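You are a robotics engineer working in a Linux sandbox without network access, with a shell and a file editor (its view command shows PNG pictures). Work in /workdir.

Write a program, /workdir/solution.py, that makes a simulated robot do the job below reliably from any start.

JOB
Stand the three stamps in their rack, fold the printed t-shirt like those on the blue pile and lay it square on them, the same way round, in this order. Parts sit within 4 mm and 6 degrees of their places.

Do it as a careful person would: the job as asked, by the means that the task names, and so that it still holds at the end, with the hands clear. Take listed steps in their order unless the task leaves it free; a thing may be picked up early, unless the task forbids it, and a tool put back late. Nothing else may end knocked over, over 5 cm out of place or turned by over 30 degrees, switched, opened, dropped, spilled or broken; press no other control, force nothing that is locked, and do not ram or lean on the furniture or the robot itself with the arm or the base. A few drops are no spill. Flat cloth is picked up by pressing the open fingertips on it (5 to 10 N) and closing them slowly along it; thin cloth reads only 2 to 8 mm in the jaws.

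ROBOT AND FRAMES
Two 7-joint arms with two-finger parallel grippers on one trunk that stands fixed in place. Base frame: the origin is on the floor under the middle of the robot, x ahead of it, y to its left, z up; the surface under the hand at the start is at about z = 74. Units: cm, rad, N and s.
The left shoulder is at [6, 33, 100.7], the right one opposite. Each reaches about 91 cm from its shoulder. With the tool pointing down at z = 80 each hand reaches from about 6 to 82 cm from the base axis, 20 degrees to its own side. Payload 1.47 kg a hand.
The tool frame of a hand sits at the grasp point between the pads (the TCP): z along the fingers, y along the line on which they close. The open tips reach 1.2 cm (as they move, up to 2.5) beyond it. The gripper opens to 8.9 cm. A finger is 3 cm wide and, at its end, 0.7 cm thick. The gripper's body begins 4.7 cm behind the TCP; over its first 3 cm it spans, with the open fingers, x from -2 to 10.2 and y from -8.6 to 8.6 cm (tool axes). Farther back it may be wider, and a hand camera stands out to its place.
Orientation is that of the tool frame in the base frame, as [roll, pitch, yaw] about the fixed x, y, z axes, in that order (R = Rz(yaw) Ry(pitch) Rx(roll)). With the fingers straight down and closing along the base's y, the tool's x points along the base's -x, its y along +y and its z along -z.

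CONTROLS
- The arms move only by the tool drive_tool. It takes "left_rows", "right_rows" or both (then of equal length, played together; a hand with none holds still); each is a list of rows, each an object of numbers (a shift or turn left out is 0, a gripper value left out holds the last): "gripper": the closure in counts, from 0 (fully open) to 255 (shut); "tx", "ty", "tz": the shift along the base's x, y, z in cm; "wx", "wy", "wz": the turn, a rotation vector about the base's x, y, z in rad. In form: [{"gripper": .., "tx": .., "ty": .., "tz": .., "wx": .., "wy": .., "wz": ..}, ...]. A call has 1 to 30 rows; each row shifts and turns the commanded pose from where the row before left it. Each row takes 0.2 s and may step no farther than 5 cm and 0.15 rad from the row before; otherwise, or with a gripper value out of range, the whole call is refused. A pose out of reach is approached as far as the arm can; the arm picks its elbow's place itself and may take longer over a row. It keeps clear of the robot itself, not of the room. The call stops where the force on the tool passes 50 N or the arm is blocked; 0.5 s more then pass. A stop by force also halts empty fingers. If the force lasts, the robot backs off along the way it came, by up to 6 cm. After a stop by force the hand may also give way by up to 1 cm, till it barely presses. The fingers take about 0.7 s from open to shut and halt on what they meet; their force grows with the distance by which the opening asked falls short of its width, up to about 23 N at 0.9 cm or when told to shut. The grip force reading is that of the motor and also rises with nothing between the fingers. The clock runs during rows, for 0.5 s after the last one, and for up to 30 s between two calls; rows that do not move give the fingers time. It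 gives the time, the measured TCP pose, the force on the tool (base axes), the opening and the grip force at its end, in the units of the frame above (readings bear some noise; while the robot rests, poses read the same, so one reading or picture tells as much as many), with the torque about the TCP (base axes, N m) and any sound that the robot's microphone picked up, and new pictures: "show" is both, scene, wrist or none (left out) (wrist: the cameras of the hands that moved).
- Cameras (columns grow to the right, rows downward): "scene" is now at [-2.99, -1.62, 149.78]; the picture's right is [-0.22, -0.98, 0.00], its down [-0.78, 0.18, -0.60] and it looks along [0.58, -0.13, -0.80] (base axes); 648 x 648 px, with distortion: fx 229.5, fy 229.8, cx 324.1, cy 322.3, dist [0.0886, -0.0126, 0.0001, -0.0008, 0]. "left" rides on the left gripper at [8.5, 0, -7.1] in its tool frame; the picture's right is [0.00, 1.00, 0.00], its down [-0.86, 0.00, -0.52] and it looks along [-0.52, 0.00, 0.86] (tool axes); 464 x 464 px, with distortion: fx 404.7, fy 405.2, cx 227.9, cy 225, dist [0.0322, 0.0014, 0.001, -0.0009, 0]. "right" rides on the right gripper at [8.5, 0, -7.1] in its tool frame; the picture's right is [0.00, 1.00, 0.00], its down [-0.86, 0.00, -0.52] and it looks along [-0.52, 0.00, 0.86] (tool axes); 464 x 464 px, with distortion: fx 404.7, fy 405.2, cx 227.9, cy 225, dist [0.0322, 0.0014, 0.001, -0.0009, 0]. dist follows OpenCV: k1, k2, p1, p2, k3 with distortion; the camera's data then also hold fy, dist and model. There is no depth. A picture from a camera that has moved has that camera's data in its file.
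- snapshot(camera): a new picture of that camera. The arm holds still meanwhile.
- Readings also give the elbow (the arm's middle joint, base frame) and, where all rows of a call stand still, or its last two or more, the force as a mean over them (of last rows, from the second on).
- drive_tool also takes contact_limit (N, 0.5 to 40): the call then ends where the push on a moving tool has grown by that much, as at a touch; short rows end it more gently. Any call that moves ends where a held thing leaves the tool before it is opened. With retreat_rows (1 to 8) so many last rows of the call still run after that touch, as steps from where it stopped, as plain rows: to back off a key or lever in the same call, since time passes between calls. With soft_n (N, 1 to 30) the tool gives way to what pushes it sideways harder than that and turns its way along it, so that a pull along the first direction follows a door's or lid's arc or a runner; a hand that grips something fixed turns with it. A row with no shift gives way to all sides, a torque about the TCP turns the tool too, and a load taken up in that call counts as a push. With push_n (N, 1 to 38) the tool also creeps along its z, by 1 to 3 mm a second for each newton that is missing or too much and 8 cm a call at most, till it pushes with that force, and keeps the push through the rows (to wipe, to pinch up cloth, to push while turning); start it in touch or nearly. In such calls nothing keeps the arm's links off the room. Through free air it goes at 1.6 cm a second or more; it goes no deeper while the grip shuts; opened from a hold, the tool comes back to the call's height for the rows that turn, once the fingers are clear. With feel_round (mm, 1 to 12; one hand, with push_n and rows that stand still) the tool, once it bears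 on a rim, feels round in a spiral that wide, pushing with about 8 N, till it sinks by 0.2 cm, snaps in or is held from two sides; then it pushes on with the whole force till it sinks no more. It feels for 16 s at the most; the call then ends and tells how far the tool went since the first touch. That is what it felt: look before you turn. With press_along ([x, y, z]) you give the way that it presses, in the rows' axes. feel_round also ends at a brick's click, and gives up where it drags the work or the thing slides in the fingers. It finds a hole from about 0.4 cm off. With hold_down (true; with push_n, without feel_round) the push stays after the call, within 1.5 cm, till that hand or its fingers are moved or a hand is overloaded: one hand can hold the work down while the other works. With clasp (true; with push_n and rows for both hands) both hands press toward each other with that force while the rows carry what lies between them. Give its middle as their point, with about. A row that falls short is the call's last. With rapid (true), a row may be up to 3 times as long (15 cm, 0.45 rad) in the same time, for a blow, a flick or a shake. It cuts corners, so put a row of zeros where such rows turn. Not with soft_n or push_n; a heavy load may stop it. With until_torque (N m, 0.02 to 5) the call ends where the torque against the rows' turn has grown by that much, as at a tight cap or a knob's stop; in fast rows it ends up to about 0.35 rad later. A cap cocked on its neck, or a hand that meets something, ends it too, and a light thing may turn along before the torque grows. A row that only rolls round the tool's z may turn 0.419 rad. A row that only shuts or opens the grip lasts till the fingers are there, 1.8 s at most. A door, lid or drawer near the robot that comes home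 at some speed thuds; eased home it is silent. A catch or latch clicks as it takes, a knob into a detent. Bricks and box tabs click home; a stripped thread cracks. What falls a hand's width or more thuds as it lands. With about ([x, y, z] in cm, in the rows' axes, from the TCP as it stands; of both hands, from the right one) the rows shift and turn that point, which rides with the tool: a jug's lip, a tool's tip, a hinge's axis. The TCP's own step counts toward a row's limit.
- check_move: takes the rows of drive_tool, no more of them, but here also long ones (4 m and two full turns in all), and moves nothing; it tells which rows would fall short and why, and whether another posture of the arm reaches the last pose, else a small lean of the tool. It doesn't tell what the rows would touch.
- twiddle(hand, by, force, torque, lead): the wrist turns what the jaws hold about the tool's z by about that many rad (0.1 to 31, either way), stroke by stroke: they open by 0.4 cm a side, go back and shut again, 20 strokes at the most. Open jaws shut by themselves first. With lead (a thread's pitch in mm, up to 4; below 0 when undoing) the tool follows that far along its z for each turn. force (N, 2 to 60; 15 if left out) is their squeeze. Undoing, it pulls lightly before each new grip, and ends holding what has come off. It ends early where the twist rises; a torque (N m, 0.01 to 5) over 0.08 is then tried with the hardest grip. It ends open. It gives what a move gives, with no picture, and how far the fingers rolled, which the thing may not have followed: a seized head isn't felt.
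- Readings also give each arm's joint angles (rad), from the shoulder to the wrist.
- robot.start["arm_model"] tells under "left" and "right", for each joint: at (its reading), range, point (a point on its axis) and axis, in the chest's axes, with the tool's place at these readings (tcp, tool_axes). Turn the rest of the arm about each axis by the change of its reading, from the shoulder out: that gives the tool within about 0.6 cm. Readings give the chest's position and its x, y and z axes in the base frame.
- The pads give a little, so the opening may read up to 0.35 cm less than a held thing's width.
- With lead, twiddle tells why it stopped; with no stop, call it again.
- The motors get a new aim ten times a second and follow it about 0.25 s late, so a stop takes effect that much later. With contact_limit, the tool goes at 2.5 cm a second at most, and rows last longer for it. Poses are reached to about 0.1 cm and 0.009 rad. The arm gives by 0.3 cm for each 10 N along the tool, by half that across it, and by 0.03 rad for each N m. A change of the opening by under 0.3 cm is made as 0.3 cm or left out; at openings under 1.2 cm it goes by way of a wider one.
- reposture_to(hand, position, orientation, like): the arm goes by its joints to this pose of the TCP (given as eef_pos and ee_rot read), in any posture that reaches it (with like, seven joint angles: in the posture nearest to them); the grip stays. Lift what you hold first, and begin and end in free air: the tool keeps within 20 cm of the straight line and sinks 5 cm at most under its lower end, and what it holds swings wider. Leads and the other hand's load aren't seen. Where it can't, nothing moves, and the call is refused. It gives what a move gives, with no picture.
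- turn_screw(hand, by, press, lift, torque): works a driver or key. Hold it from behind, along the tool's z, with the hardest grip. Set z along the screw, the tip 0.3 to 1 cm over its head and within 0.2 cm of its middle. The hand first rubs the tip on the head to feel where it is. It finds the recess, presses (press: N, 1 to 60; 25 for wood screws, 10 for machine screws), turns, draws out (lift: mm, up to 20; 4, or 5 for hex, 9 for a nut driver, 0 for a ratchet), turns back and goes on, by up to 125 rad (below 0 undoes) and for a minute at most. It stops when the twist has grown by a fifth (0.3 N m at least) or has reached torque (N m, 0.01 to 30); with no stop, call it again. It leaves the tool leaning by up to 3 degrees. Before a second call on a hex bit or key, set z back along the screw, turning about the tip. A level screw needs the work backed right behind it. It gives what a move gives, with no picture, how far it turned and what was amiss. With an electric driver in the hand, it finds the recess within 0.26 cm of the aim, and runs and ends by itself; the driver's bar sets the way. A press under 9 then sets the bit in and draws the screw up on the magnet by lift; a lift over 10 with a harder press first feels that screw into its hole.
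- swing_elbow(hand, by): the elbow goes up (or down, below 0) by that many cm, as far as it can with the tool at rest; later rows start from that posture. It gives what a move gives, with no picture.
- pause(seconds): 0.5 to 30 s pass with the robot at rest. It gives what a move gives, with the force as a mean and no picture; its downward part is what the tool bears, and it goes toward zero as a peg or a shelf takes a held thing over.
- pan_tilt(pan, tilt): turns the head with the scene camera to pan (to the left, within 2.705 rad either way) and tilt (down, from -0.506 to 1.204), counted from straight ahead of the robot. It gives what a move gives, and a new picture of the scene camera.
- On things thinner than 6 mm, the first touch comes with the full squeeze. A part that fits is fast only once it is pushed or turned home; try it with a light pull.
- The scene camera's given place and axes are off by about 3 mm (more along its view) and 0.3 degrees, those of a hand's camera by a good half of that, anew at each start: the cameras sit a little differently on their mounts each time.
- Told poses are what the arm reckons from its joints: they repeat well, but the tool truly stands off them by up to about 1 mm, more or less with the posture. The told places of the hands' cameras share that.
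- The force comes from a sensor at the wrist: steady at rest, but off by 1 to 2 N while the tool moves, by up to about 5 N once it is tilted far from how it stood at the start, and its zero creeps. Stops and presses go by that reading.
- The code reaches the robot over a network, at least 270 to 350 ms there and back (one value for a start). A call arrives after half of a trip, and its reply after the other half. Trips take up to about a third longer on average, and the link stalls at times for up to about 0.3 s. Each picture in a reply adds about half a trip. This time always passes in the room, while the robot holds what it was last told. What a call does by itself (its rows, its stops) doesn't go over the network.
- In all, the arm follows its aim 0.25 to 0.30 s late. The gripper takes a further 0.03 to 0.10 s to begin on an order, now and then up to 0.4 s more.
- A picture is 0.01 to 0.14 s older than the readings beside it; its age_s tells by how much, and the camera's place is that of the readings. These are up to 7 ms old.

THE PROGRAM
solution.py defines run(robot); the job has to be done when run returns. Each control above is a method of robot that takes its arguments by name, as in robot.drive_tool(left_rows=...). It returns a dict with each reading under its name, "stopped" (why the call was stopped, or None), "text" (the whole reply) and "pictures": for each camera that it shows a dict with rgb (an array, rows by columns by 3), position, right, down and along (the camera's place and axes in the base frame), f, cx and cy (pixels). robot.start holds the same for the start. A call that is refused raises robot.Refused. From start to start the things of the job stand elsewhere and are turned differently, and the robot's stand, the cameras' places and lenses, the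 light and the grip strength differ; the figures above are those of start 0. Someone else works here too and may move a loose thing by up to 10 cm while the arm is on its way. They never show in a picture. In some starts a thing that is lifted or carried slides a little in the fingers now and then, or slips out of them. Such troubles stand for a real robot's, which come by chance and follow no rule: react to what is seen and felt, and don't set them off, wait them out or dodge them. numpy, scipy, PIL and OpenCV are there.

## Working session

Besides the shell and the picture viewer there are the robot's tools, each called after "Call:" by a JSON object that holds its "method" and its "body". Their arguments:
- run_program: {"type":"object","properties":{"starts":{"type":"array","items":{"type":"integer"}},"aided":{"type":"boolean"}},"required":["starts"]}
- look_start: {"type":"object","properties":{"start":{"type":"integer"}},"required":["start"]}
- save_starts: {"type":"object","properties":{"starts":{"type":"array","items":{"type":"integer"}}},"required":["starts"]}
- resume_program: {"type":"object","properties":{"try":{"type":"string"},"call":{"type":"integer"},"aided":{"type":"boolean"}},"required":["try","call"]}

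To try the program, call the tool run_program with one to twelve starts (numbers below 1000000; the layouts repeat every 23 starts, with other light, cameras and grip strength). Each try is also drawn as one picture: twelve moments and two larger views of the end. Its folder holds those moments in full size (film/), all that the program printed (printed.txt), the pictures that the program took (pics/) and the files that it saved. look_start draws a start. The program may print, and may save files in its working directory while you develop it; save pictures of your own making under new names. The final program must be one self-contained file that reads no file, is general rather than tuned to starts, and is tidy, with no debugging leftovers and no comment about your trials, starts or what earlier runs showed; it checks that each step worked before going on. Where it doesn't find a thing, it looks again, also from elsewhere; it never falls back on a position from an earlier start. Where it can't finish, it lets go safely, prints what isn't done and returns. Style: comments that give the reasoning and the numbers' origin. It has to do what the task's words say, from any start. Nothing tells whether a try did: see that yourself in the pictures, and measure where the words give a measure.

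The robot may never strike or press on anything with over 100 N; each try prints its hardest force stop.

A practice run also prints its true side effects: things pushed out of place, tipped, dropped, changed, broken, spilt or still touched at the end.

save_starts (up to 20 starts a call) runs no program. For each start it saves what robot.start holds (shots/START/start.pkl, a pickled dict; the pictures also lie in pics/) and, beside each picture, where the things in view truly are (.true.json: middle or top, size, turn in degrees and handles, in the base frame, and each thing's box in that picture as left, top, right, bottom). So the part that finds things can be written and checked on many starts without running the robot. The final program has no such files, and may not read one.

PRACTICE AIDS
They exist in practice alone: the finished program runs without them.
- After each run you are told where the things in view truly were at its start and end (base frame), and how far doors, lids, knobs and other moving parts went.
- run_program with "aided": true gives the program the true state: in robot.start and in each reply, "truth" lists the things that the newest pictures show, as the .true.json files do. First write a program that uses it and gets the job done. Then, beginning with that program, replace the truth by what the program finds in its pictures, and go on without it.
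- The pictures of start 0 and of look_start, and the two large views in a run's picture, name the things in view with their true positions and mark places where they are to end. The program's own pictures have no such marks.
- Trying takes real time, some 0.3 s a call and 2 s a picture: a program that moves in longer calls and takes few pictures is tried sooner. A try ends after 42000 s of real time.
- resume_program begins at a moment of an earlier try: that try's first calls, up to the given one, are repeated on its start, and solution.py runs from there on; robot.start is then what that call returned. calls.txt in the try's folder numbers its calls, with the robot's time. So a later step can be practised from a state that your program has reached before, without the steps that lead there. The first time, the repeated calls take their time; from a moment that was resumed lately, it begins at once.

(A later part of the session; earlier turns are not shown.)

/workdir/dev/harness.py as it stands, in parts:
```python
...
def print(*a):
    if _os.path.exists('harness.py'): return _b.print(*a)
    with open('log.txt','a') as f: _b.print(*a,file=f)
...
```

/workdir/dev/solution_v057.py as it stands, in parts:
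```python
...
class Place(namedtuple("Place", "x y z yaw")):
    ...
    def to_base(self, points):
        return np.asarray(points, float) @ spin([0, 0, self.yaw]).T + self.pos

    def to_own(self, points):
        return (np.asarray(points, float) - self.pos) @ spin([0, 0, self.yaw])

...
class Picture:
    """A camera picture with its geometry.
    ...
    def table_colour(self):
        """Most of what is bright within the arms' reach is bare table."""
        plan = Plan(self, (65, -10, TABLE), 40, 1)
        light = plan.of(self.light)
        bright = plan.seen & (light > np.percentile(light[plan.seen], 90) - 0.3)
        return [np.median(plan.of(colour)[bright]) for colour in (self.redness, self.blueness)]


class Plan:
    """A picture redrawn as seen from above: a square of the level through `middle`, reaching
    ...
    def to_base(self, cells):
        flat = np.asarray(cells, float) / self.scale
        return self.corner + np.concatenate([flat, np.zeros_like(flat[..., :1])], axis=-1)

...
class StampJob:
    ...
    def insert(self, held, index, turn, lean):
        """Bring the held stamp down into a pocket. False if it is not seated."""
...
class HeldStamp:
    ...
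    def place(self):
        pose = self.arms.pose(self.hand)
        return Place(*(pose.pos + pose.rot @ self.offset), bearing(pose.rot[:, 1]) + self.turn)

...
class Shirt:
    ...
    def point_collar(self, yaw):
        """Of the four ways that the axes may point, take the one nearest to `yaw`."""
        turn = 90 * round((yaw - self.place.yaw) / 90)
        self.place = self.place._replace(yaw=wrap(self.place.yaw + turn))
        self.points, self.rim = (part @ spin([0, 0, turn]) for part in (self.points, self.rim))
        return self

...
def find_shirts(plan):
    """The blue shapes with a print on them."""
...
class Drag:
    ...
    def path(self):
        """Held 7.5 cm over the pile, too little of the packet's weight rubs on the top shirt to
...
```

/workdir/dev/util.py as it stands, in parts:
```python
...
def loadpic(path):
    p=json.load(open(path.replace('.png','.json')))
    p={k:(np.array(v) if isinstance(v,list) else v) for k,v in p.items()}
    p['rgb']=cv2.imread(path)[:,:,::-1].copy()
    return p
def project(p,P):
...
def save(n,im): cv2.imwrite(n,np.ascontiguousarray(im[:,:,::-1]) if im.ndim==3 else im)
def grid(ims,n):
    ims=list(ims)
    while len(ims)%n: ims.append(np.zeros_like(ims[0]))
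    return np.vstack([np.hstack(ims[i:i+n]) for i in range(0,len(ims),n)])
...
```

View /workdir/dev/a.png

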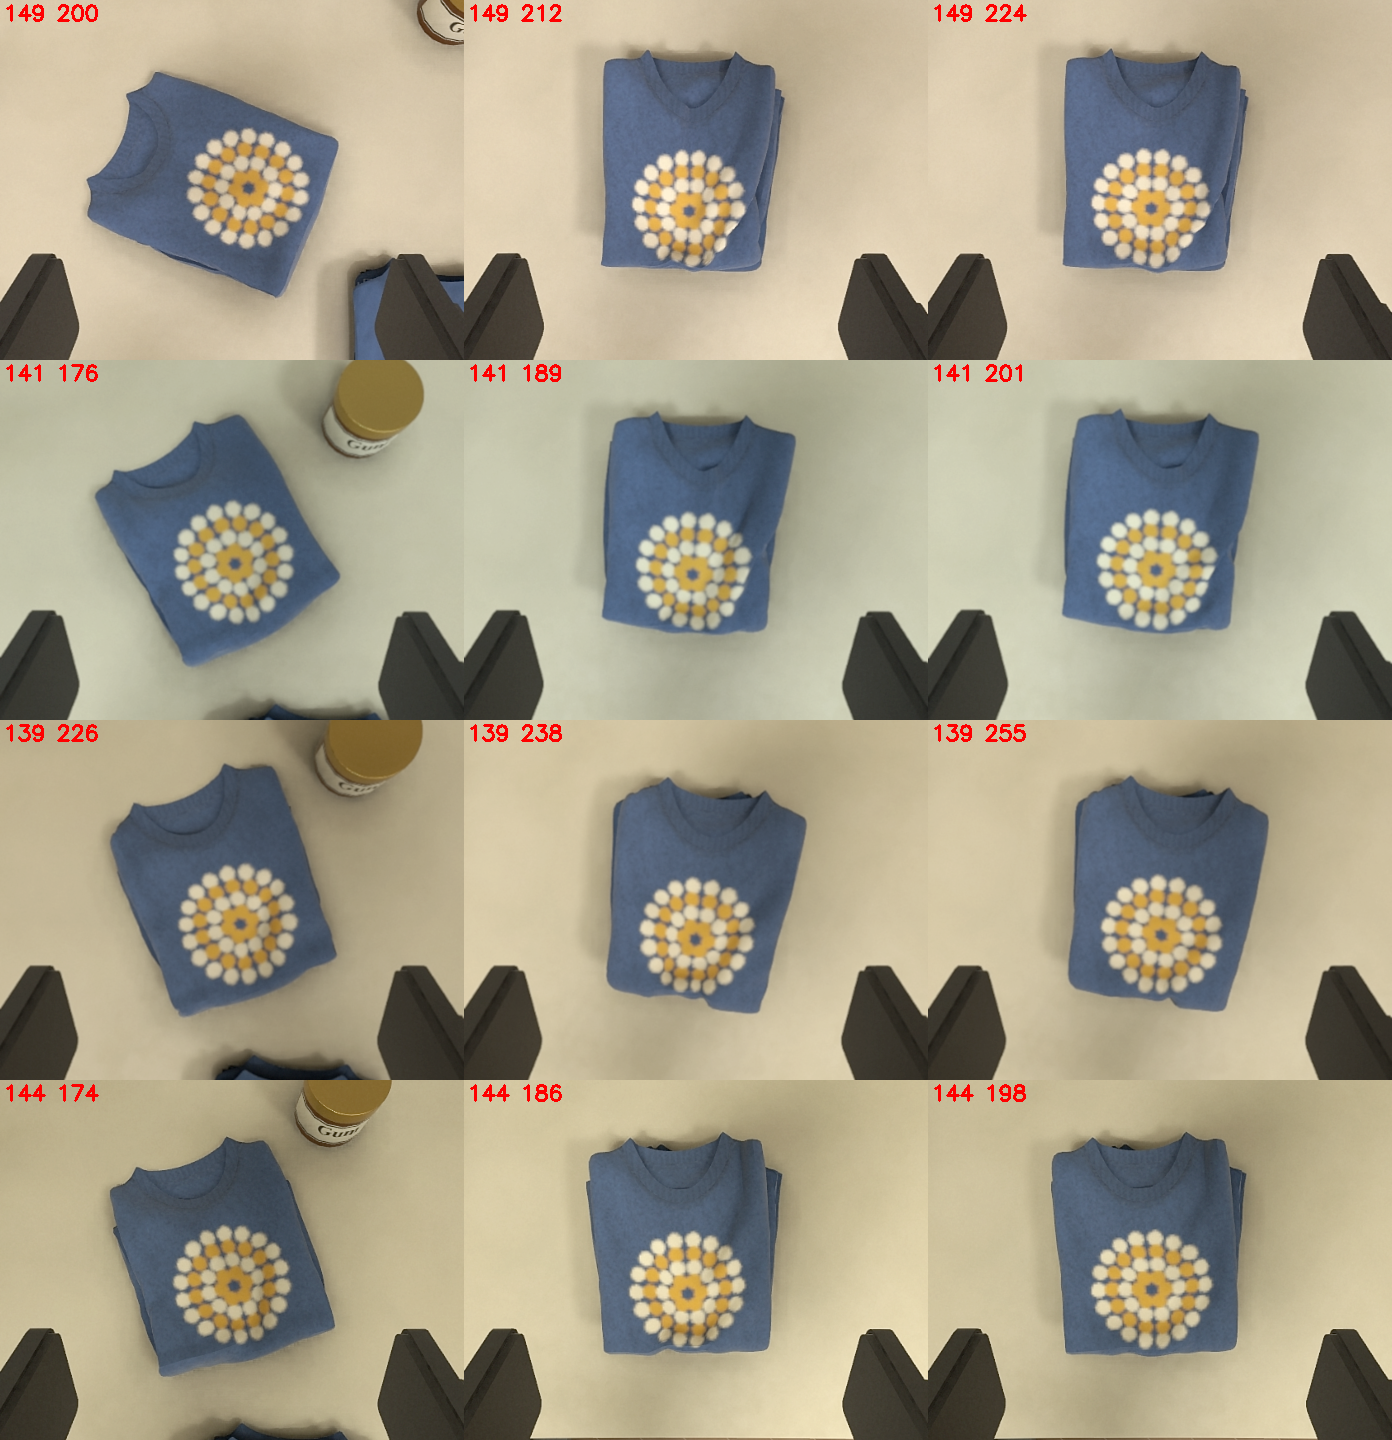

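```bash
cd /workdir/dev; cat p3_see.py; cat util.py; ls ../runs | cut -d_ -f1 | uniq -c | tail -30 | tr '\n' ';'; ls
```

```text
# ----------------------------------------------------------------------- seeing shirts

# Sizes as hand pictures from above show them. A shirt's own origin is the middle of its print,
# with x towards the collar. Lying flat it reaches from -28 to 16.5 that way, its body is 33
# wide, and its sleeves begin at x = 0 and span 50.
PRINT_RADIUS = 6.6
HEM, COLLAR = -28.0, 16.5
FOLDED = (11.45, 9.45)  # half the length and width of the shirts on the pile
PRINT_OFFSET = -3.8  # of a folded shirt's print from its middle
PILE_TOP = TABLE + 4.1
CLOTH = TABLE + 0.4  # the top of the flat shirt


class Shirt:
    """A shirt, folded or not: its outline in its own axes, its print's dots in the base frame."""

    def __init__(self, plan, shape, print_middle):
        self.area = shape.sum() / plan.scale ** 2
        points, rim = plan.points[shape], plan.points[shape & ~ndimage.binary_erosion(shape)]
        pale = plan.points[shape & ~plan.cloth()]
        self.dots = pale[np.linalg.norm(pale - print_middle, axis=1) < PRINT_RADIUS + 1]
        self.place = Place(*print_middle, self.axis_of(rim - print_middle))
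        self.points, self.rim = self.place.to_own(points), self.place.to_own(rim)
        # The print lies in the collar's half of the length, but in the other once that is folded.
        self.point_collar(bearing(print_middle - points.mean(axis=0)) + 180 * self.is_packet)

    @staticmethod
    def axis_of(rim):
        """Hem, seams and folds are straight and square to each other, so along the right axes
        the outline's points heap up at a few values."""
        def heaping(yaw):
            counts = [np.histogram(values, 800, (-40, 40))[0].astype(float)
                      for values in (rim @ spin([0, 0, yaw]))[:, :2].T]
            return np.sum(ndimage.gaussian_filter1d(counts, 4) ** 2)
        return max(np.arange(0, 90, 0.25), key=heaping)

    def point_collar(self, yaw):
        """Of the four ways that the axes may point, take the one nearest to `yaw`."""
        turn = 90 * round((yaw - self.place.yaw) / 90)
        self.place = self.place._replace(yaw=wrap(self.place.yaw + turn))
        self.points, self.rim = (part @ spin([0, 0, turn]) for part in (self.points, self.rim))
        return self

    def span(self, axis, at, breadth=0.5):
        """Where the cloth begins and ends along an axis, at `at` on the other one."""
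        values = self.points[np.abs(self.points[:, 1 - axis] - at) < breadth, axis]
        if not len(values):
            raise Mishap("the t-shirt does not have the shape that it should")
        return values.min(), values.max()

    @property
    def box(self):
        """The lowest and the highest x and y."""
        return self.points[:, :2].min(axis=0), self.points[:, :2].max(axis=0)

    @property
    def centre(self):
        """The middle of the box, with the shirt's yaw."""
        return self.place.at(*np.mean(self.box, axis=0), self.place.z)

    @property
    def size(self):
        return self.box[1] - self.box[0]

    @property
    def is_packet(self):
        """Folded both ways. Before its last fold it is still 35 cm long."""
        return self.size.max() < 29


def find_print(plan, area):
    """The middle of the print-sized disc within `area` that holds least blue, or None."""
    dots = area & plan.seen & ~plan.cloth()
    density = ndimage.gaussian_filter(dots.astype(float), PRINT_RADIUS / 2 * plan.scale)
    if density.max() < 0.45:  # the dots cover three quarters of the print
        return None
    middle = plan.points[np.unravel_index(density.argmax(), density.shape)]
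    for _ in range(3):
        disc = np.linalg.norm(plan.points - middle, axis=-1) < PRINT_RADIUS + 1
        middle = plan.points[disc & dots].mean(axis=0)
    return middle


def hull_of(mask):
    hull = np.zeros(mask.shape, np.uint8)
    if mask.any():
        fill_hull(hull, np.argwhere(mask)[:, ::-1])
    return hull > 0


def find_shirts(plan):
    """The blue shapes with a print on them."""
    labels, count = ndimage.label(ndimage.binary_opening(plan.cloth()))
    shirts = []
    for shape in (labels == label for label in range(1, count + 1)):
        if shape.sum() < 150 * plan.scale ** 2:  # half the blue of a folded shirt
            continue
        # On a folded shirt the print reaches the fold, so it is no hole in the blue.
        hull = hull_of(shape)
        middle = find_print(plan, hull)
        if middle is not None:
            disc = np.linalg.norm(plan.points - middle, axis=-1) < PRINT_RADIUS + 1
            shirts.append(Shirt(plan, ndimage.binary_fill_holes(shape | disc & hull), middle))
    return shirts


def find_clutter(picture):
    """Points of the table, as complex numbers, that are hidden by anything but the shirts."""
    plan = Plan(picture, (75, -35, TABLE), 55, 1)
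    shirts = ndimage.binary_fill_holes(plan.grown(plan.cloth(), 3))
    return flat(plan.points[ndimage.binary_opening(~plan.bare() & ~shirts)])


def gap_to_box(points, place, half_x, half_y):
    """The distance of complex points from a rectangle; negative inside it."""
    own = (points - flat(place)) / heading(place.yaw)
    x, y = np.abs(own.real) - half_x, np.abs(own.imag) - half_y
    return np.hypot(np.maximum(x, 0), np.maximum(y, 0)) + np.minimum(np.maximum(x, y), 0)
import numpy as np, cv2, pickle, json, glob
def load(s): return pickle.load(open(f'/workdir/shots/{s}/start.pkl','rb'))
def truth(s):
    T={}
    out=[]
    for c in ['scene','left','right']:
        for t in json.load(open(f'/workdir/shots/{s}/pics/000_{c}.true.json'))['things']:
            k=(t['name'],tuple(t['centre']))
            if k not in T: T[k]=t
    return list(T.values())
def loadpic(path):
    p=json.load(open(path.replace('.png','.json')))
    p={k:(np.array(v) if isinstance(v,list) else v) for k,v in p.items()}
    p['rgb']=cv2.imread(path)[:,:,::-1].copy()
    return p
def project(p,P):
    P=np.asarray(P,float)-p['position']
    z=P@p['along']; x=P@p['right']/z; y=P@p['down']/z
    k1,k2,p1,p2,k3=p['dist']; r2=x*x+y*y
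    g=1+k1*r2+k2*r2*r2+k3*r2**3
    xd=x*g+2*p1*x*y+p2*(r2+2*x*x); yd=y*g+p1*(r2+2*y*y)+2*p2*x*y
    uv=np.stack([p['f']*xd+p['cx'],p['fy']*yd+p['cy']],-1)
    uv[(z<=0)|(r2>4)]=-1000
    return uv
def ortho(p,x0,x1,y0,y1,z,s):
    xs=x1-(np.arange(int((x1-x0)*s))+.5)/s; ys=y1-(np.arange(int((y1-y0)*s))+.5)/s
    X,Y=np.meshgrid(xs,ys,indexing='ij')
    uv=project(p,np.stack([X,Y,np.full_like(X,z)],-1)).astype(np.float32)
    return cv2.remap(p['rgb'],uv[...,0],uv[...,1],cv2.INTER_CUBIC)
def save(n,im): cv2.imwrite(n,np.ascontiguousarray(im[:,:,::-1]) if im.ndim==3 else im)
def grid(ims,n):
    ims=list(ims)
    while len(ims)%n: ims.append(np.zeros_like(ims[0]))
    return np.vstack([np.hstack(ims[i:i+n]) for i in range(0,len(ims),n)])
def runpics(run):
    """[(call no, camera, pic dict, state, truth)]"""
    R=glob.glob(f'/workdir/runs/{run}')[0]
    log=pickle.load(open(R+'/log.pkl','rb')); out=[]
    fs={c:[f for f in sorted(glob.glob(R+f'/pics/*_{c}.png')) if '/000_' not in f] for c in ('left','right','scene')}
    for n,c,pos,st,tr in log: out.append((n,c,fs[c].pop(0),st,tr))
    return R,out
      1 028;      1 029;      1 030;      1 031;      1 032;      1 033;      1 034;      1 035;      1 036;      1 037;      1 038;      1 039;      1 040;     12 041;      1 042;      1 043;      2 044;      1 045;      1 046;      1 047;      1 048;      1 049;      1 050;      1 051;     12 052;      8 053;      8 054;      8 055;      6 056;     12 057;a.png
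b.png
bres.sh
build.sh
c.png
cre.py
drag019.png
dropsum.sh
e1.py
e10.py
e11.py
e2.py
e3.py
e4.py
e5.py
e5_v019.py
e5_v020.py
e6.py
e7.py
e8.py
e9.py
ev.py
fal.py
fal2.py
fal3.py
fallen.pkl
final016.png
final017.png
final018.png
final020.png
final021.png
final022.png
final023.png
final024.png
final041.png
final057.png
g1.py
harness.py
keep
land.py
layouts.pkl
lib0.py
m1.py
m2.py
mkres.py
mock.py
mockall.sh
neck.py
own.py
p1_base.py
p1_v041.py
p2_stamps.py
p2_v023.py
p2_v041.py
p3_see.py
p3_v016.py
p3_v024.py
p4_fold.py
p4_old.py
p4_v012.py
p4_v015.py
p4_v016.py
p4_v017.py
p4_v018.py
p4_v019.py
p4_v020.py
p4_v021.py
p4_v022.py
p4_v024.py
p5_run.py
pile.py
probe.py
res_data.py
seq.py
sh2.py
sh3.py
sheet.py
sheet2.py
sheet3.py
side.py
sleeves.py
solution_v023.py
solution_v024.py
solution_v041.py
solution_v057.py
st.py
t1.py
t10.py
t11.py
t12.py
t13.py
t14.py
t15.py
t16.py
t17.py
t18.py
t19.py
t2.py
t3.py
t4.py
t5.py
t6.py
t7.py
t8.py
t9.py
track.py
trim019.png
util.py
v.py
vw.py
```

```bash
cd /workdir/dev; cat p1_base.py
```

```text
"""Stand three stamps in their rack, then fold the t-shirt and lay it on its pile.

Lengths are in cm, angles in degrees and forces in N, all in the robot's base frame.
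"""
from collections import namedtuple
from functools import cached_property, partial
from itertools import product

import cv2
import numpy as np
from scipy import ndimage
from scipy.interpolate import CubicHermiteSpline
from scipy.spatial.transform import Rotation

# ------------------------------------------------------------------------------ robot

HANDS = ("left", "right")
TABLE = 74.0
TABLE_WIDTH = 140.0
SHOULDER = {"left": np.array([6, 33, 100.7]), "right": np.array([6, -33, 100.7])}
MIRROR = {"left": -1, "right": 1}  # the arms' joints count in mirrored senses
FULL_OPENING = 8.9
CAMERA_ON_TOOL = np.array([8.5, 0, -7.1])
CAMERA_SLANT = 31.0  # between a hand camera's view and the fingers

# From the arm model: the wrist's middle lies 24.7 cm behind the TCP and 7.6 cm off the
# tool's axis, and upper arm and forearm add up to 64.9 cm, of which 2 are kept in hand.
WRIST_BEHIND, WRIST_ASIDE, MAX_STRETCH = 24.7, 7.6, 62.9


class Trouble(Exception):
    """A step failed and could not be put right."""


class Mishap(Trouble):
    """A step was broken off, but may work after a fresh look."""


# One corner of a hand's path. The hand gets there in rows of at most `step` cm, while its
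# fingers go to `opening` (None: they stay).
Waypoint = namedtuple("Waypoint", "pos rot opening step", defaults=(None, 4.5))


def spin(vector):
    """The rotation matrix of a rotation vector."""
    return Rotation.from_rotvec(vector, degrees=True).as_matrix()


def wrap(angle, period=360):
    """The angle of least size that equals `angle` up to whole periods."""
    return (angle + period / 2) % period - period / 2


def bearing(vector):
    return np.degrees(np.arctan2(vector[1], vector[0]))


def flat(points):
    """Points as complex numbers x + iy, which makes turning many of them a product."""
    points = np.asarray(points, float)
    return points[..., 0] + 1j * points[..., 1]


def heading(yaw):
    return np.exp(1j * np.radians(yaw))


def tool(yaw, lean=0.0):
    """Fingers down, the camera looking towards `yaw`; `lean` swings the tips that way."""
    return spin([0, 0, yaw]) @ spin([0, -lean, 0]) @ np.diag([-1.0, 1.0, -1.0])


def parked(hand):
    """High and to the side, where a hand hides nothing on the table from the head camera."""
    y, yaw = {"left": (36, 90), "right": (-48, -90)}[hand]
    return Waypoint(np.array([36.0, y, 116.0]), tool(yaw))


def tip_length(opening):
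    """How far the tips reach beyond the TCP (the fingers swing on links as they shut)."""
    return np.interp(opening, [0, 4.4, 7.0, FULL_OPENING], [2.4, 2.35, 1.75, 1.2])


def tips_at(point, rot, opening=0.0, step=4.5):
    """The waypoint that brings the middle between the fingertips to `point`."""
    return Waypoint(np.asarray(point) - tip_length(opening) * rot[:, 2], rot, opening, step)


def raised(way, height, step=4.5):
    return way._replace(pos=way.pos + np.array([0, 0, height]), step=step)


def stretch(hand, way):
    """The least distance from shoulder to wrist that a pose needs."""
    arm = way.pos - WRIST_BEHIND * way.rot[:, 2] - SHOULDER[hand]
    along = arm @ way.rot[:, 2]
    return np.hypot(along, np.linalg.norm(arm - along * way.rot[:, 2]) - WRIST_ASIDE)


def first_in_reach(hand, ways, spare=0.0):
    """The first of some poses that the arm reaches, or else the nearest."""
    return min(ways, key=lambda way: max(stretch(hand, way), MAX_STRETCH - spare))


def drawn_in(hand, way):
    """A waypoint in free air, moved level towards the shoulder until it is in easy reach."""
    inward = (SHOULDER[hand] - way.pos) * (1, 1, 0)
    excess = max(0.0, stretch(hand, way) - MAX_STRETCH + 1)
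    return way._replace(pos=way.pos + 1.2 * excess * inward / np.linalg.norm(inward))


def wrist_roll(hand, way):
    """The last joint's angle with the elbow up. It ends at 175 either way, which is where
    the hand camera faces the shoulder."""
    yaw = bearing(way.rot[:, 1]) - 90
    return wrap(MIRROR[hand] * (bearing(way.pos - SHOULDER[hand]) - yaw) - 180)


class Place(namedtuple("Place", "x y z yaw")):
    """Where a thing stands: the origin of its own axes and its turn about the vertical."""

    @property
    def pos(self):
        return np.array(self[:3], float)

    def to_base(self, points):
        return np.asarray(points, float) @ spin([0, 0, self.yaw]).T + self.pos

    def to_own(self, points):
        return (np.asarray(points, float) - self.pos) @ spin([0, 0, self.yaw])

    def shifted(self, by):
        return Place(*(self.pos + by), self.yaw)

    def at(self, x, y, z, turn=0.0):
        """The place at its own x and y, on the level z."""
        return Place(*self.to_base((x, y, 0))[:2], z, self.yaw + turn)


class Arms:
    """Moves the hands through waypoints and keeps the latest readings."""

    def __init__(self, robot):
        self.robot = robot
        self.reading = robot.start
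        self.table_colour = {name: Picture(data).table_colour()
                             for name, data in robot.start["pictures"].items()}

    def pose(self, hand):
        rot = Rotation.from_euler("xyz", self.reading[hand + "_ee_rot"]).as_matrix()
        return Waypoint(np.array(self.reading[hand + "_eef_pos"]), rot)

    def opening(self, hand):
        return self.reading[hand + "_gripper_width"]

    def picture(self, camera):
        """The picture that came with the last move if it is unused, else a new one."""
        data = self.reading.get("pictures", {}).pop(camera, None)
        if data is None:
            data = self.robot.snapshot(camera=camera)["pictures"][camera]
        picture = Picture(data, self.table_colour[camera])
        if camera in HANDS:
            picture.hide_fingers(self.pose(camera), self.opening(camera))
        return picture

    def rows(self, paths, split=True):
        """Rows that take each hand from where it is through its path, all in step."""
        rows = {hand + "_rows": [] for hand in paths}
        at = {hand: self.pose(hand) for hand in paths}
        for ways in zip(*paths.values()):
            legs, count = {}, 1
            for hand, way in zip(paths, ways):
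                shift = way.pos - at[hand].pos
                turn = Rotation.from_matrix(way.rot @ at[hand].rot.T).as_rotvec()
                legs[hand], at[hand] = np.r_[shift, turn], way
                if split:  # a row may turn by 0.15 rad at most
                    need = max(np.linalg.norm(shift) / way.step, np.linalg.norm(turn) / 0.14)
                    count = max(count, int(np.ceil(need)))
            for hand, way in zip(paths, ways):
                row = dict(zip(("tx", "ty", "tz", "wx", "wy", "wz"),
                               (legs[hand] / count).tolist()))
                if way.opening is not None:
                    row["gripper"] = int(round(255 * (1 - way.opening / FULL_OPENING)))
                rows[hand + "_rows"] += [row] * count
        return rows

    def can_follow(self, paths):
        reply = self.robot.check_move(**self.rows(paths, split=False))
        return "would fall short" not in reply["text"]

    def follow(self, paths, show=None, **options):
        """Drive along {hand: [waypoints]}. False if something stopped the move."""
        rows = self.rows(paths)
        count = len(next(iter(rows.values())))
        for first in range(0, count, 30):
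            if show and first + 30 >= count:
                options["show"] = show
            part = {name: some[first:first + 30] for name, some in rows.items()}
            self.reading = self.robot.drive_tool(**part, **options)
            if self.reading["stopped"]:
                return False
        return True

    def move(self, hand, *ways, **options):
        return self.follow({hand: ways}, **options)

    def is_at(self, hand, way, within=0.6):
        now = self.pose(hand)
        turn = Rotation.from_matrix(way.rot @ now.rot.T).magnitude()
        return np.linalg.norm(way.pos - now.pos) < within and turn < 0.05

    def set_fingers(self, hands, opening, **options):
        self.follow({hand: [self.pose(hand)._replace(opening=opening)] * 2 for hand in hands},
                    **options)

    def open_wide(self, hand):
        """Wide open, the fingers hide least from the hand's camera."""
        if self.opening(hand) < FULL_OPENING - 0.5:
            self.set_fingers([hand], FULL_OPENING)

    def swing(self, hand, way):
        """Go through free air by the joints, to the posture with the elbow up. That keeps
        the elbows off the wall and off each other, and the joints away from their ends.
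        False if the pose is not reached."""
        like = [np.radians(MIRROR[hand] * bearing(way.pos - SHOULDER[hand])),
                0.3, 0.0, 1.7, 0.0, 1.2, np.radians(wrist_roll(hand, way))]
        try:
            self.reading = self.robot.reposture_to(
                hand=hand, position=[float(value) for value in way.pos],
                orientation=Rotation.from_matrix(way.rot).as_euler("xyz").tolist(),
                like=[float(angle) for angle in like])
        except self.robot.Refused:
            if not self.can_follow({hand: [way]}):
                return False
            self.move(hand, way)
        if way.opening is not None and abs(way.opening - self.opening(hand)) > 0.3:
            self.set_fingers([hand], way.opening)
        return self.is_at(hand, way)

    def rise(self, hands, height):
        """Lift the hands to `height` over the table, where they are lower."""
        lacks = {hand: TABLE + height - self.pose(hand).pos[2] for hand in hands}
        paths = {hand: [raised(self.pose(hand), min(lack, 5)),
                        drawn_in(hand, raised(self.pose(hand), lack))]
                 for hand, lack in lacks.items() if lack > 1}
        if paths:
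            self.follow(paths)

    def travel(self, hand, way):
        """A swing may sag by 5 cm, so it starts from a height where that hits nothing. From a
        twisted posture there may be no direct one; the hand then goes by its parking place."""
        self.rise([hand], 16)
        if self.swing(hand, way):
            return
        self.rise([hand], 25)
        self.swing(hand, parked(hand))
        if not self.swing(hand, way):
            raise Trouble(f"the {hand} hand cannot get to {np.round(way.pos)}")

    def park(self, hand):
        if not self.is_at(hand, parked(hand)):
            self.travel(hand, parked(hand))

    def withdraw(self):
        """Lower whatever is still held until it touches, let go of it, and park the hands."""
        holding = [hand for hand in HANDS
                   if self.reading[hand + "_gripper_force"] > 5 and self.opening(hand) > 0.15]
        if holding:
            down = max(self.pose(hand).pos[2] for hand in holding) - TABLE
            self.follow({hand: [raised(self.pose(hand), -down, step=0.5)] for hand in holding},
                        contact_limit=4)
            self.set_fingers(holding, min(max(map(self.opening, holding)) + 2, FULL_OPENING))
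        for hand in HANDS:
            self.park(hand)

    def look_down(self, hand, point, distance, yaw):
        """A hand picture of `point` from `distance` away: from straight above if the arm
        gets there, else from as little aslant towards the shoulder as it needs."""
        outward = bearing(point - SHOULDER[hand])
        for slant in range(0, 50, 5):
            tilt = spin(spin([0, 0, outward]) @ [0, -slant, 0])
            rot = tilt @ tool(yaw, -CAMERA_SLANT)
            way = Waypoint(point + distance * tilt[:, 2] - rot @ CAMERA_ON_TOOL, rot)
            if stretch(hand, way) < MAX_STRETCH - 1:
                break
        self.travel(hand, way)
        return self.picture(hand)


# ---------------------------------------------------------------------------- pictures

def box_corners(half_x, half_y, low, high):
    return np.array(list(product((-half_x, half_x), (-half_y, half_y), (low, high))), float)


def fill_hull(image, pixels, value=1):
    """Paint the convex hull of some points, to a sixteenth of a pixel."""
    hull = cv2.convexHull(np.round(np.clip(pixels, -5000, 5000) * 16).astype(np.int32))
    cv2.fillConvexPoly(image, hull, value, shift=4)


def sample(image, pixels):
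    """The image's values at (column, row) positions; 0 outside it."""
    return ndimage.map_coordinates(image, [pixels[..., 1], pixels[..., 0]], order=1)


class Picture:
    """A camera picture with its geometry.

    Colours are log ratios, taken against the bare table's in the same camera, so that
    neither shade nor colour cast matters. Against the table, wood is redder (red over green)
    by 0.2 to 0.3 and the cloth bluer (blue over red) by 0.75; the limits lie halfway.
    """

    def __init__(self, data, table_colour=(0.0, 0.0)):
        self.origin = np.array(data["position"], float)
        self.axes = np.array([data["right"], data["down"], data["along"]], float)
        self.focal = np.array([data["f"], data.get("fy", data["f"])])
        self.centre = np.array([data["cx"], data["cy"]])
        self.distortion = data.get("dist", np.zeros(5))
        rgb = np.asarray(data["rgb"], np.float32)
        self.light = np.log(rgb.mean(axis=2) + 4)
        red, green, blue = cv2.split(np.log(cv2.GaussianBlur(rgb, (0, 0), 0.8) + 4))
        self.redness = red - green - table_colour[0]
        self.blueness = blue - red - table_colour[1]
        self.clear = np.ones(self.light.shape, np.float32)  # 0 where a finger is in the way

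    def project(self, points):
        local = (np.asarray(points, float) - self.origin) @ self.axes.T
        depth = np.maximum(local[..., 2], 0.1)
        # The lens model bends back far outside the picture, so stop short of that.
        x, y = (np.clip(local[..., axis] / depth, -1.6, 1.6) for axis in (0, 1))
        k1, k2, p1, p2, k3 = self.distortion
        r2 = x * x + y * y
        gain = 1 + r2 * (k1 + r2 * (k2 + r2 * k3))
        bent = np.stack([x * gain + 2 * p1 * x * y + p2 * (r2 + 2 * x * x),
                         y * gain + 2 * p2 * x * y + p1 * (r2 + 2 * y * y)], axis=-1)
        return bent * self.focal + self.centre

    def onto_level(self, points, z):
        """Where the lines of sight through `points` meet the level z."""
        rays = np.asarray(points, float) - self.origin
        return self.origin + rays * (z - self.origin[2]) / rays[..., 2:]

    def hide_fingers(self, pose, opening):
        """Mask each finger: 3 cm wide, 0.7 cm thick at its tip, thicker towards its links."""
        tip, inner = tip_length(opening), opening / 2 - 0.1
        sections = ((tip + 0.1, 1.4, 1.0), (tip - 1.2, 1.7, 1.6), (tip - 6.5, 2.0, 4.5))
        for side in (-1, 1):
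            corners = [(x, side * y, z) for z, half, thick in sections
                       for x in (-half, half) for y in (inner, inner + thick)]
            fill_hull(self.clear, self.project(corners @ pose.rot.T + pose.pos), 0)

    @cached_property
    def slopes(self):
        """Slopes (across, down) of lightness and redness. The broad slopes are taken off,
        because shadows have soft edges and things sharp ones."""
        return [[ndimage.gaussian_filter(image, 1.1, order=order)
                 - ndimage.gaussian_filter(image, 4.0, order=order) for order in ((0, 1), (1, 0))]
                for image in (self.light, 2 * self.redness)]

    def edge_strength(self, pixels, along):
        """From 0 to 1, for edges in the directions `along`. It levels off at steps of more
        than about a fifth, so that no single strong edge rules a fit."""
        power = sum((sample(across, pixels) * along[:, 1] - sample(down, pixels) * along[:, 0]) ** 2
                    for across, down in self.slopes)
        return power ** 0.75 / (power ** 0.75 + 0.045 ** 1.5)

    def table_colour(self):
        """Most of what is bright within the arms' reach is bare table."""
        plan = Plan(self, (65, -10, TABLE), 40, 1)
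        light = plan.of(self.light)
        bright = plan.seen & (light > np.percentile(light[plan.seen], 90) - 0.3)
        return [np.median(plan.of(colour)[bright]) for colour in (self.redness, self.blueness)]


class Plan:
    """A picture redrawn as seen from above: a square of the level through `middle`, reaching
    `radius` to each side, with `scale` cells per cm. Columns run along x, rows along y."""

    def __init__(self, picture, middle, radius, scale):
        self.picture, self.scale = picture, scale
        self.corner = np.asarray(middle, float) - (radius, radius, 0)
        cells = np.arange(int(2 * radius * scale) + 1)
        self.points = self.to_base(np.stack(np.meshgrid(cells, cells), axis=-1))
        self.pixels = picture.project(self.points)
        self.seen = self.of(picture.clear) > 0.99

    def of(self, image):
        return sample(image, self.pixels)

    def to_base(self, cells):
        flat = np.asarray(cells, float) / self.scale
        return self.corner + np.concatenate([flat, np.zeros_like(flat[..., :1])], axis=-1)

    def to_cells(self, points):
        """The cells behind `points`, as the camera sees them."""
        level = self.picture.onto_level(points, self.corner[2])
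        return (level - self.corner)[..., :2] * self.scale

    def bare(self):
        """The table's own colour."""
        red, blue = (ndimage.median_filter(self.of(colour), 3)
                     for colour in (self.picture.redness, self.picture.blueness))
        return self.seen & (np.abs(red) < 0.05) & (np.abs(blue + 0.02) < 0.09)

    def wood(self):
        return self.seen & (self.of(self.picture.redness) > 0.12)

    def cloth(self):
        """The lit white arms are as blue as the cloth's blurred edge, but never fully blue."""
        blue = self.seen * self.of(self.picture.blueness)
        return (blue > 0.36) & ndimage.binary_dilation(blue > 0.55, iterations=self.scale + 1)

    def silhouette(self, place, shape):
        """The cells hidden by a thing. Its shape is a list of convex parts, given by corners."""
        image = np.zeros(self.seen.shape, np.uint8)
        for corners in shape:
            fill_hull(image, self.to_cells(place.to_base(corners)))
        return image > 0

    def grown(self, mask, by):
        """The mask widened by `by` cm all round."""
        return ndimage.distance_transform_edt(~mask) <= by * self.scale


class Table(namedtuple("Table", "front right left")):
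    """The table's edges: x of the front one, y of the two sides."""

    def holds(self, points):
        x, y = points[..., 0], points[..., 1]
        return (x > self.front) & (y > self.right) & (y < self.left)


def find_table(picture):
    plan = Plan(picture, (60, -15, TABLE), 100, 2)
    labels, _ = ndimage.label(ndimage.binary_opening(plan.bare(), iterations=2))
    ahead = labels[np.linalg.norm(plan.points[..., :2] - (60, -15), axis=-1) < 45]
    if not ahead.any():
        return None
    x, y, _ = plan.points[labels == np.bincount(ahead[ahead > 0]).argmax()].T
    # The top's front face has the same colour; seen from the head it adds about 1.3 cm.
    front = np.percentile(x[np.abs(y + 15) < 40], 0.3) + 1.3
    # The walls have much the table's colour. Only the front right corner shows against the
    # floor, so the left edge goes by the table's width.
    right = y[(x > front) & (x < front + 8)].min()
    return Table(front, right, right + TABLE_WIDTH)
```

```bash
cd /workdir/dev; cat cre.py; cat mkres.py bres.sh e10.py e11.py e9.py | head -120; ls ../runs | cut -d_ -f1 | uniq -c | tr '\n' ';' | tr -s ' '; tail -22 ../runs/057_start149/calls.txt | cut -c1-150
```

```text
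from util import *
import sys
from PIL import Image
ims=[]
for k in (-3,-2,-1):
  for s in sys.argv[2:]:
    fs=sorted(glob.glob(f'../runs/{sys.argv[1]}_start{s}/pics/*_right.png'))
    f=fs[k if k>-3 else -4]
    im=np.array(Image.open(f).convert('RGB')); im=(255*(im/255)**.6).astype(np.uint8)[50:370,70:390].copy()
    cv2.putText(im,f'{s} {f[-13:-10]}',(3,20),0,.7,(255,0,0),2); ims.append(im)
save('a.png',grid(ims,len(sys.argv)-2))
"""Pile places, table colours and the call after the drag's release, for resumed tries."""
import sys; sys.path.insert(0,'/workdir/dev')
from util import *
import solution_v024 as S
out={}
for R in sys.argv[1:]:
    D='../runs/'+R
    tc={c:[float(v) for v in S.Picture(loadpic(f'{D}/pics/000_{c}.png')).table_colour()] for c in('left','right','scene')}
    f=sorted(glob.glob(D+'/pics/*_right.png'))[1]; p=loadpic(f); P=S.Picture(p,tc['right']); P.clear[280:,:75]=0; P.clear[280:,-85:]=0
    aim=p['position']+(S.PILE_TOP-p['position'][2])/p['along'][2]*p['along']
    sh=min(S.find_shirts(S.Plan(P,aim,42,6)),key=lambda s:np.linalg.norm(s.place.pos-aim)).point_collar(0)
    calls=[l.split() for l in open(D+'/calls.txt')]
    rep=[int(c[0]) for c in calls if c[3]=='reposture_to']
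    out[R]=([round(float(v),2) for v in sh.centre],tc)
    print(R,out[R][0],' '.join(f'{c[0]}:{c[1]}{c[3][0]}' for c in calls[-24:-9]))
open('res_data.py','w').write('RES='+repr(out)+'\n')
cd /workdir/dev; cat p1_base.py p2_stamps.py p3_see.py p4_fold.py p5_run.py | grep -v "#DEV" | cat - res_data.py e9.py v.py > ../solution.py

class Spy:
    def __init__(self,robot):
        self._r=robot; self.start=robot.start; self.Refused=robot.Refused; self.n=0; self.log=open('log.txt','w')
    def __getattr__(self,name):
        def call(**kw):
            self.n+=1
            try: r=getattr(self._r,name)(**kw)
            except self.Refused as e:
                print(self.n,name,'REFUSED',str(e)[:300],file=self.log,flush=True); raise
            import sys
            f=sys._getframe(1); names=[]
            while f and len(names)<5: names.append(f.f_code.co_name); f=f.f_back
            print(self.n,name,'<'.join(names),r.get('t'),[r.get(h+k) for h in('left','right') for k in('_eef_pos','_wrist_force','_gripper_width')],'STOP '+str(r.get('stopped')) if r.get('stopped') else '',file=self.log,flush=True)
            return r
        return call
_run=run
def run(robot):
    _run(Spy(robot))

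# stamps only, with the fingers opened over the rack
def run(robot):
    import random
    rnd=random.Random(int(robot.start['left_eef_pos'][0]*1000)+SEED)
    for i in range(3):
        far=rnd.choice([0.15,0.5,1.2,1.8]); t=rnd.choice([0,8,25])
        DROPS.append((3,[rnd.uniform(-t,t),rnd.uniform(-t,t),rnd.uniform(-t,t)],np.array([rnd.uniform(-far,far),rnd.uniform(-far,far),0])))
        DROPS.append(None)
    arms=Arms(Spy(robot))
    try:
        job=StampJob(arms,survey_table(arms))
        for name in ('take_off_rack','stand_up','transfer','bring_near'):
            def wrapit(name=name,f=getattr(job,name)):
                def g(*a):
                    print('>>',name); r=f(*a); print('<<',name,r); return r
                return g
            setattr(job,name,wrapit())
        job.run(); print('STAMPS OK')
    except Exception:
        import traceback; print(traceback.format_exc())
    arms.withdraw()
SEED=1

def setup(robot):
    arms=Arms.__new__(Arms); arms.robot=robot; arms.reading=robot.start
    p=arms.pose('right'); tips=p.pos+2.4*p.rot[:,2]
    key=min(RES,key=lambda k: np.linalg.norm(Place(*RES[k][0]).to_base((-11,0,0))[:2]-tips[:2]))
    print('key',key)
    arms.table_colour=RES[key][1]
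    job=ShirtJob(arms,None,None); job.pile=Place(*RES[key][0])
    return arms,job

def views(arms,job):
    job.measure_on_pile()
    try: job.check_result()
    except Trouble as t: print(t)
    yaw=job.pile.yaw-150
    rot=tool(yaw,25); aim=job.pile.at(-2,0,PILE_TOP+1).pos
    for yaw in (15,):
        rot=tool(yaw,28); look=rot@np.array([-.515,0,.857])
        way=Waypoint(aim-30*look-rot@CAMERA_ON_TOOL,rot)
        try: arms.travel('right',way); arms.picture('right')
        except Trouble as t: print(t)

def run(robot):
    arms,job=setup(robot)
    variant(arms,job)
    views(arms,job)
 1 002; 1 004; 1 005; 2 006; 4 007; 12 008; 12 009; 1 010; 4 011; 12 012; 12 013; 12 014; 12 015; 12 016; 12 017; 12 018; 12 019; 12 020; 12 021; 12 022; 12 023; 12 024; 1 025; 1 026; 1 027; 1 028; 1 029; 1 030; 1 031; 1 032; 1 033; 1 034; 1 035; 1 036; 1 037; 1 038; 1 039; 1 040; 12 041; 1 042; 1 043; 2 044; 1 045; 1 046; 1 047; 1 048; 1 049; 1 050; 1 051; 12 052; 8 053; 8 054; 8 055; 6 056; 12 057;171 489.4 s drive_tool
172 495.1 s drive_tool
173 503.0 s drive_tool
174 507.2 s drive_tool
175 510.0 s drive_tool
176 511.7 s drive_tool
177 513.0 s drive_tool
178 517.0 s reposture_to
179 517.4 s snapshot
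180 520.0 s reposture_to
181 522.3 s drive_tool
182 524.2 s drive_tool
183 529.0 s drive_tool
184 530.8 s drive_tool
185 532.7 s reposture_to
186 535.0 s drive_tool
187 537.0 s drive_tool
188 541.9 s drive_tool
189 543.5 s drive_tool
190 545.1 s reposture_to
191 545.6 s snapshot
192 548.5 s reposture_to
```

```bash
cd /workdir/dev; cat > rid.py <<'EOF'
import sys; sys.path.insert(0,'/workdir/dev')
from util import *
import solution_v057 as S
def shirt(f,tc,z):
    p=loadpic(f); P=S.Picture(p,tc); P.clear[280:,:75]=0; P.clear[280:,-85:]=0
    aim=p['position']+(z-p['position'][2])/p['along'][2]*p['along']
    return P,p,min(S.find_shirts(S.Plan(P,aim,42,6)),key=lambda s:np.linalg.norm(s.place.pos-aim)).point_collar(0)
ims=[]
for D in sorted(sum([glob.glob(f'../runs/{r}_start*') for r in sys.argv[1:]],[])):
    tc=S.Picture(loadpic(f'{D}/pics/000_right.png')).table_colour()
    fs=sorted(glob.glob(D+'/pics/*_right.png'))
    pile=shirt(fs[1],tc,S.PILE_TOP)[2].centre
    # pictures taken from the same place as the last one
    last=loadpic(fs[-1])['position']; on=[f for f in fs[-4:] if np.linalg.norm(loadpic(f)['position']-last)<.3]
    out=D[-3:]
    for f in (on[0],on[-1]):
        P,p,sh=shirt(f,tc,S.PILE_TOP+1.5)
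        w=[np.ptp(sh.place._replace(yaw=pile.yaw+a).to_own(sh.dots)[:,1]) for a in (20,0,-22,-35,-50)]
        hull=cv2.contourArea(cv2.convexHull(sh.dots[:,:2].astype(np.float32)))
        out+=f'  | {np.round(w,1)} A{len(sh.dots)/36:.0f} H{hull:.0f}'
        g=np.arange(-14,14,.125); pts=pile._replace(z=S.PILE_TOP+1.5).to_base(np.stack([*np.meshgrid(-g,-g,indexing='ij'),np.zeros((len(g),len(g)))],-1))
        uv=P.project(pts).astype(np.float32); im=cv2.remap(p['rgb'],uv[...,0],uv[...,1],cv2.INTER_CUBIC)
        im=(255*(im/255)**.7).astype(np.uint8); cv2.putText(im,D[-3:],(3,14),0,.5,(255,0,0),2); ims.append(im)
    print(out)
save('a.png',grid(ims,8))
EOF
python rid.py 041 057
```

```text
123  | [12.3 12.  12.1 12.3 12.6] A114 H124  | [12.7 12.5 12.7 12.8 13.1] A118 H131
124  | [12.5 12.3 12.3 13.1 13.8] A118 H131  | [12.8 12.6 12.6 12.7 13.5] A119 H132
125  | [12.1 11.9 12.1 12.6 13.4] A112 H124  | [12.3 12.5 13.  13.2 13.9] A118 H132
126  | [13.1 13.2 12.9 13.1 13.1] A96 H112  | [13.1 13.2 12.9 13.1 13.1] A96 H112
127  | [11.7 11.4 12.1 13.1 13.8] A111 H122  | [12.3 12.3 12.6 13.4 13.9] A116 H129
128  | [12.  11.6 12.2 13.  13.6] A108 H120  | [12.4 12.2 12.4 13.3 13.7] A113 H127
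129  | [11.7 11.1 12.7 13.3 13.4] A100 H116  | [11.9 11.9 12.8 13.5 13.6] A106 H122
130  | [12.3 12.2 12.2 13.  13.7] A114 H128  | [12.6 12.5 12.4 13.1 13.7] A116 H131
131  | [12.8 12.2 12.3 13.  13.7] A116 H128  | [12.8 12.6 12.6 12.9 13.7] A118 H131
132  | [12.5 12.3 12.4 13.3 13.9] A117 H130  | [12.8 12.6 12.6 13.  13.6] A119 H132
133  | [11.9 11.8 12.  12.1 12.9] A109 H121  | [12.3 12.7 13.  13.  13.1] A117 H131
134  | [12.1 11.9 12.2 12.1 12.8] A111 H124  | [12.4 12.3 12.3 12.3 12.9] A115 H127
135  | [11.5 11.3 11.3 11.9 12.9] A102 H115  | [12.4 12.4 12.4 12.7 13.5] A114 H128
136  | [12.3 12.1 12.2 13.1 13.7] A114 H126  | [12.6 12.4 12.5 12.9 13.5] A116 H131
137  | [12.  11.7 11.9 12.7 13.5] A110 H123  | [12.5 12.3 12.8 12.9 13.7] A118 H130
138  | [12.1 11.8 11.9 12.  12.3] A110 H118  | [12.5 12.7 12.8 12.9 12.7] A117 H123
139  | [12.  11.8 11.8 12.  13. ] A111 H123  | [12.4 12.5 12.6 12.5 13.5] A117 H131
140  | [12.2 11.9 12.3 13.1 13.8] A112 H127  | [12.5 12.2 12.4 13.  13.7] A115 H129
141  | [12.5 11.9 12.6 13.3 13.7] A110 H124  | [12.7 12.5 12.8 13.4 13.8] A114 H129
142  | [12.  11.4 12.4 13.2 13.5] A107 H122  | [12.2 12.1 12.8 13.5 13.9] A115 H128
143  | [12.2 12.2 12.3 12.3 13.1] A113 H125  | [12.5 12.5 12.7 12.8 13.6] A118 H131
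144  | [12.  12.  12.4 13.2 13.7] A109 H124  | [12.5 12.5 12.3 13.2 13.8] A114 H129
148  | [12.2 11.8 12.  12.2 13.1] A113 H125  | [12.2 12.2 12.7 12.9 13.7] A114 H129
149  | [11.9 11.7 12.3 13.1 13.5] A106 H121  | [12.2 12.3 12.6 13.3 13.7] A112 H126
```

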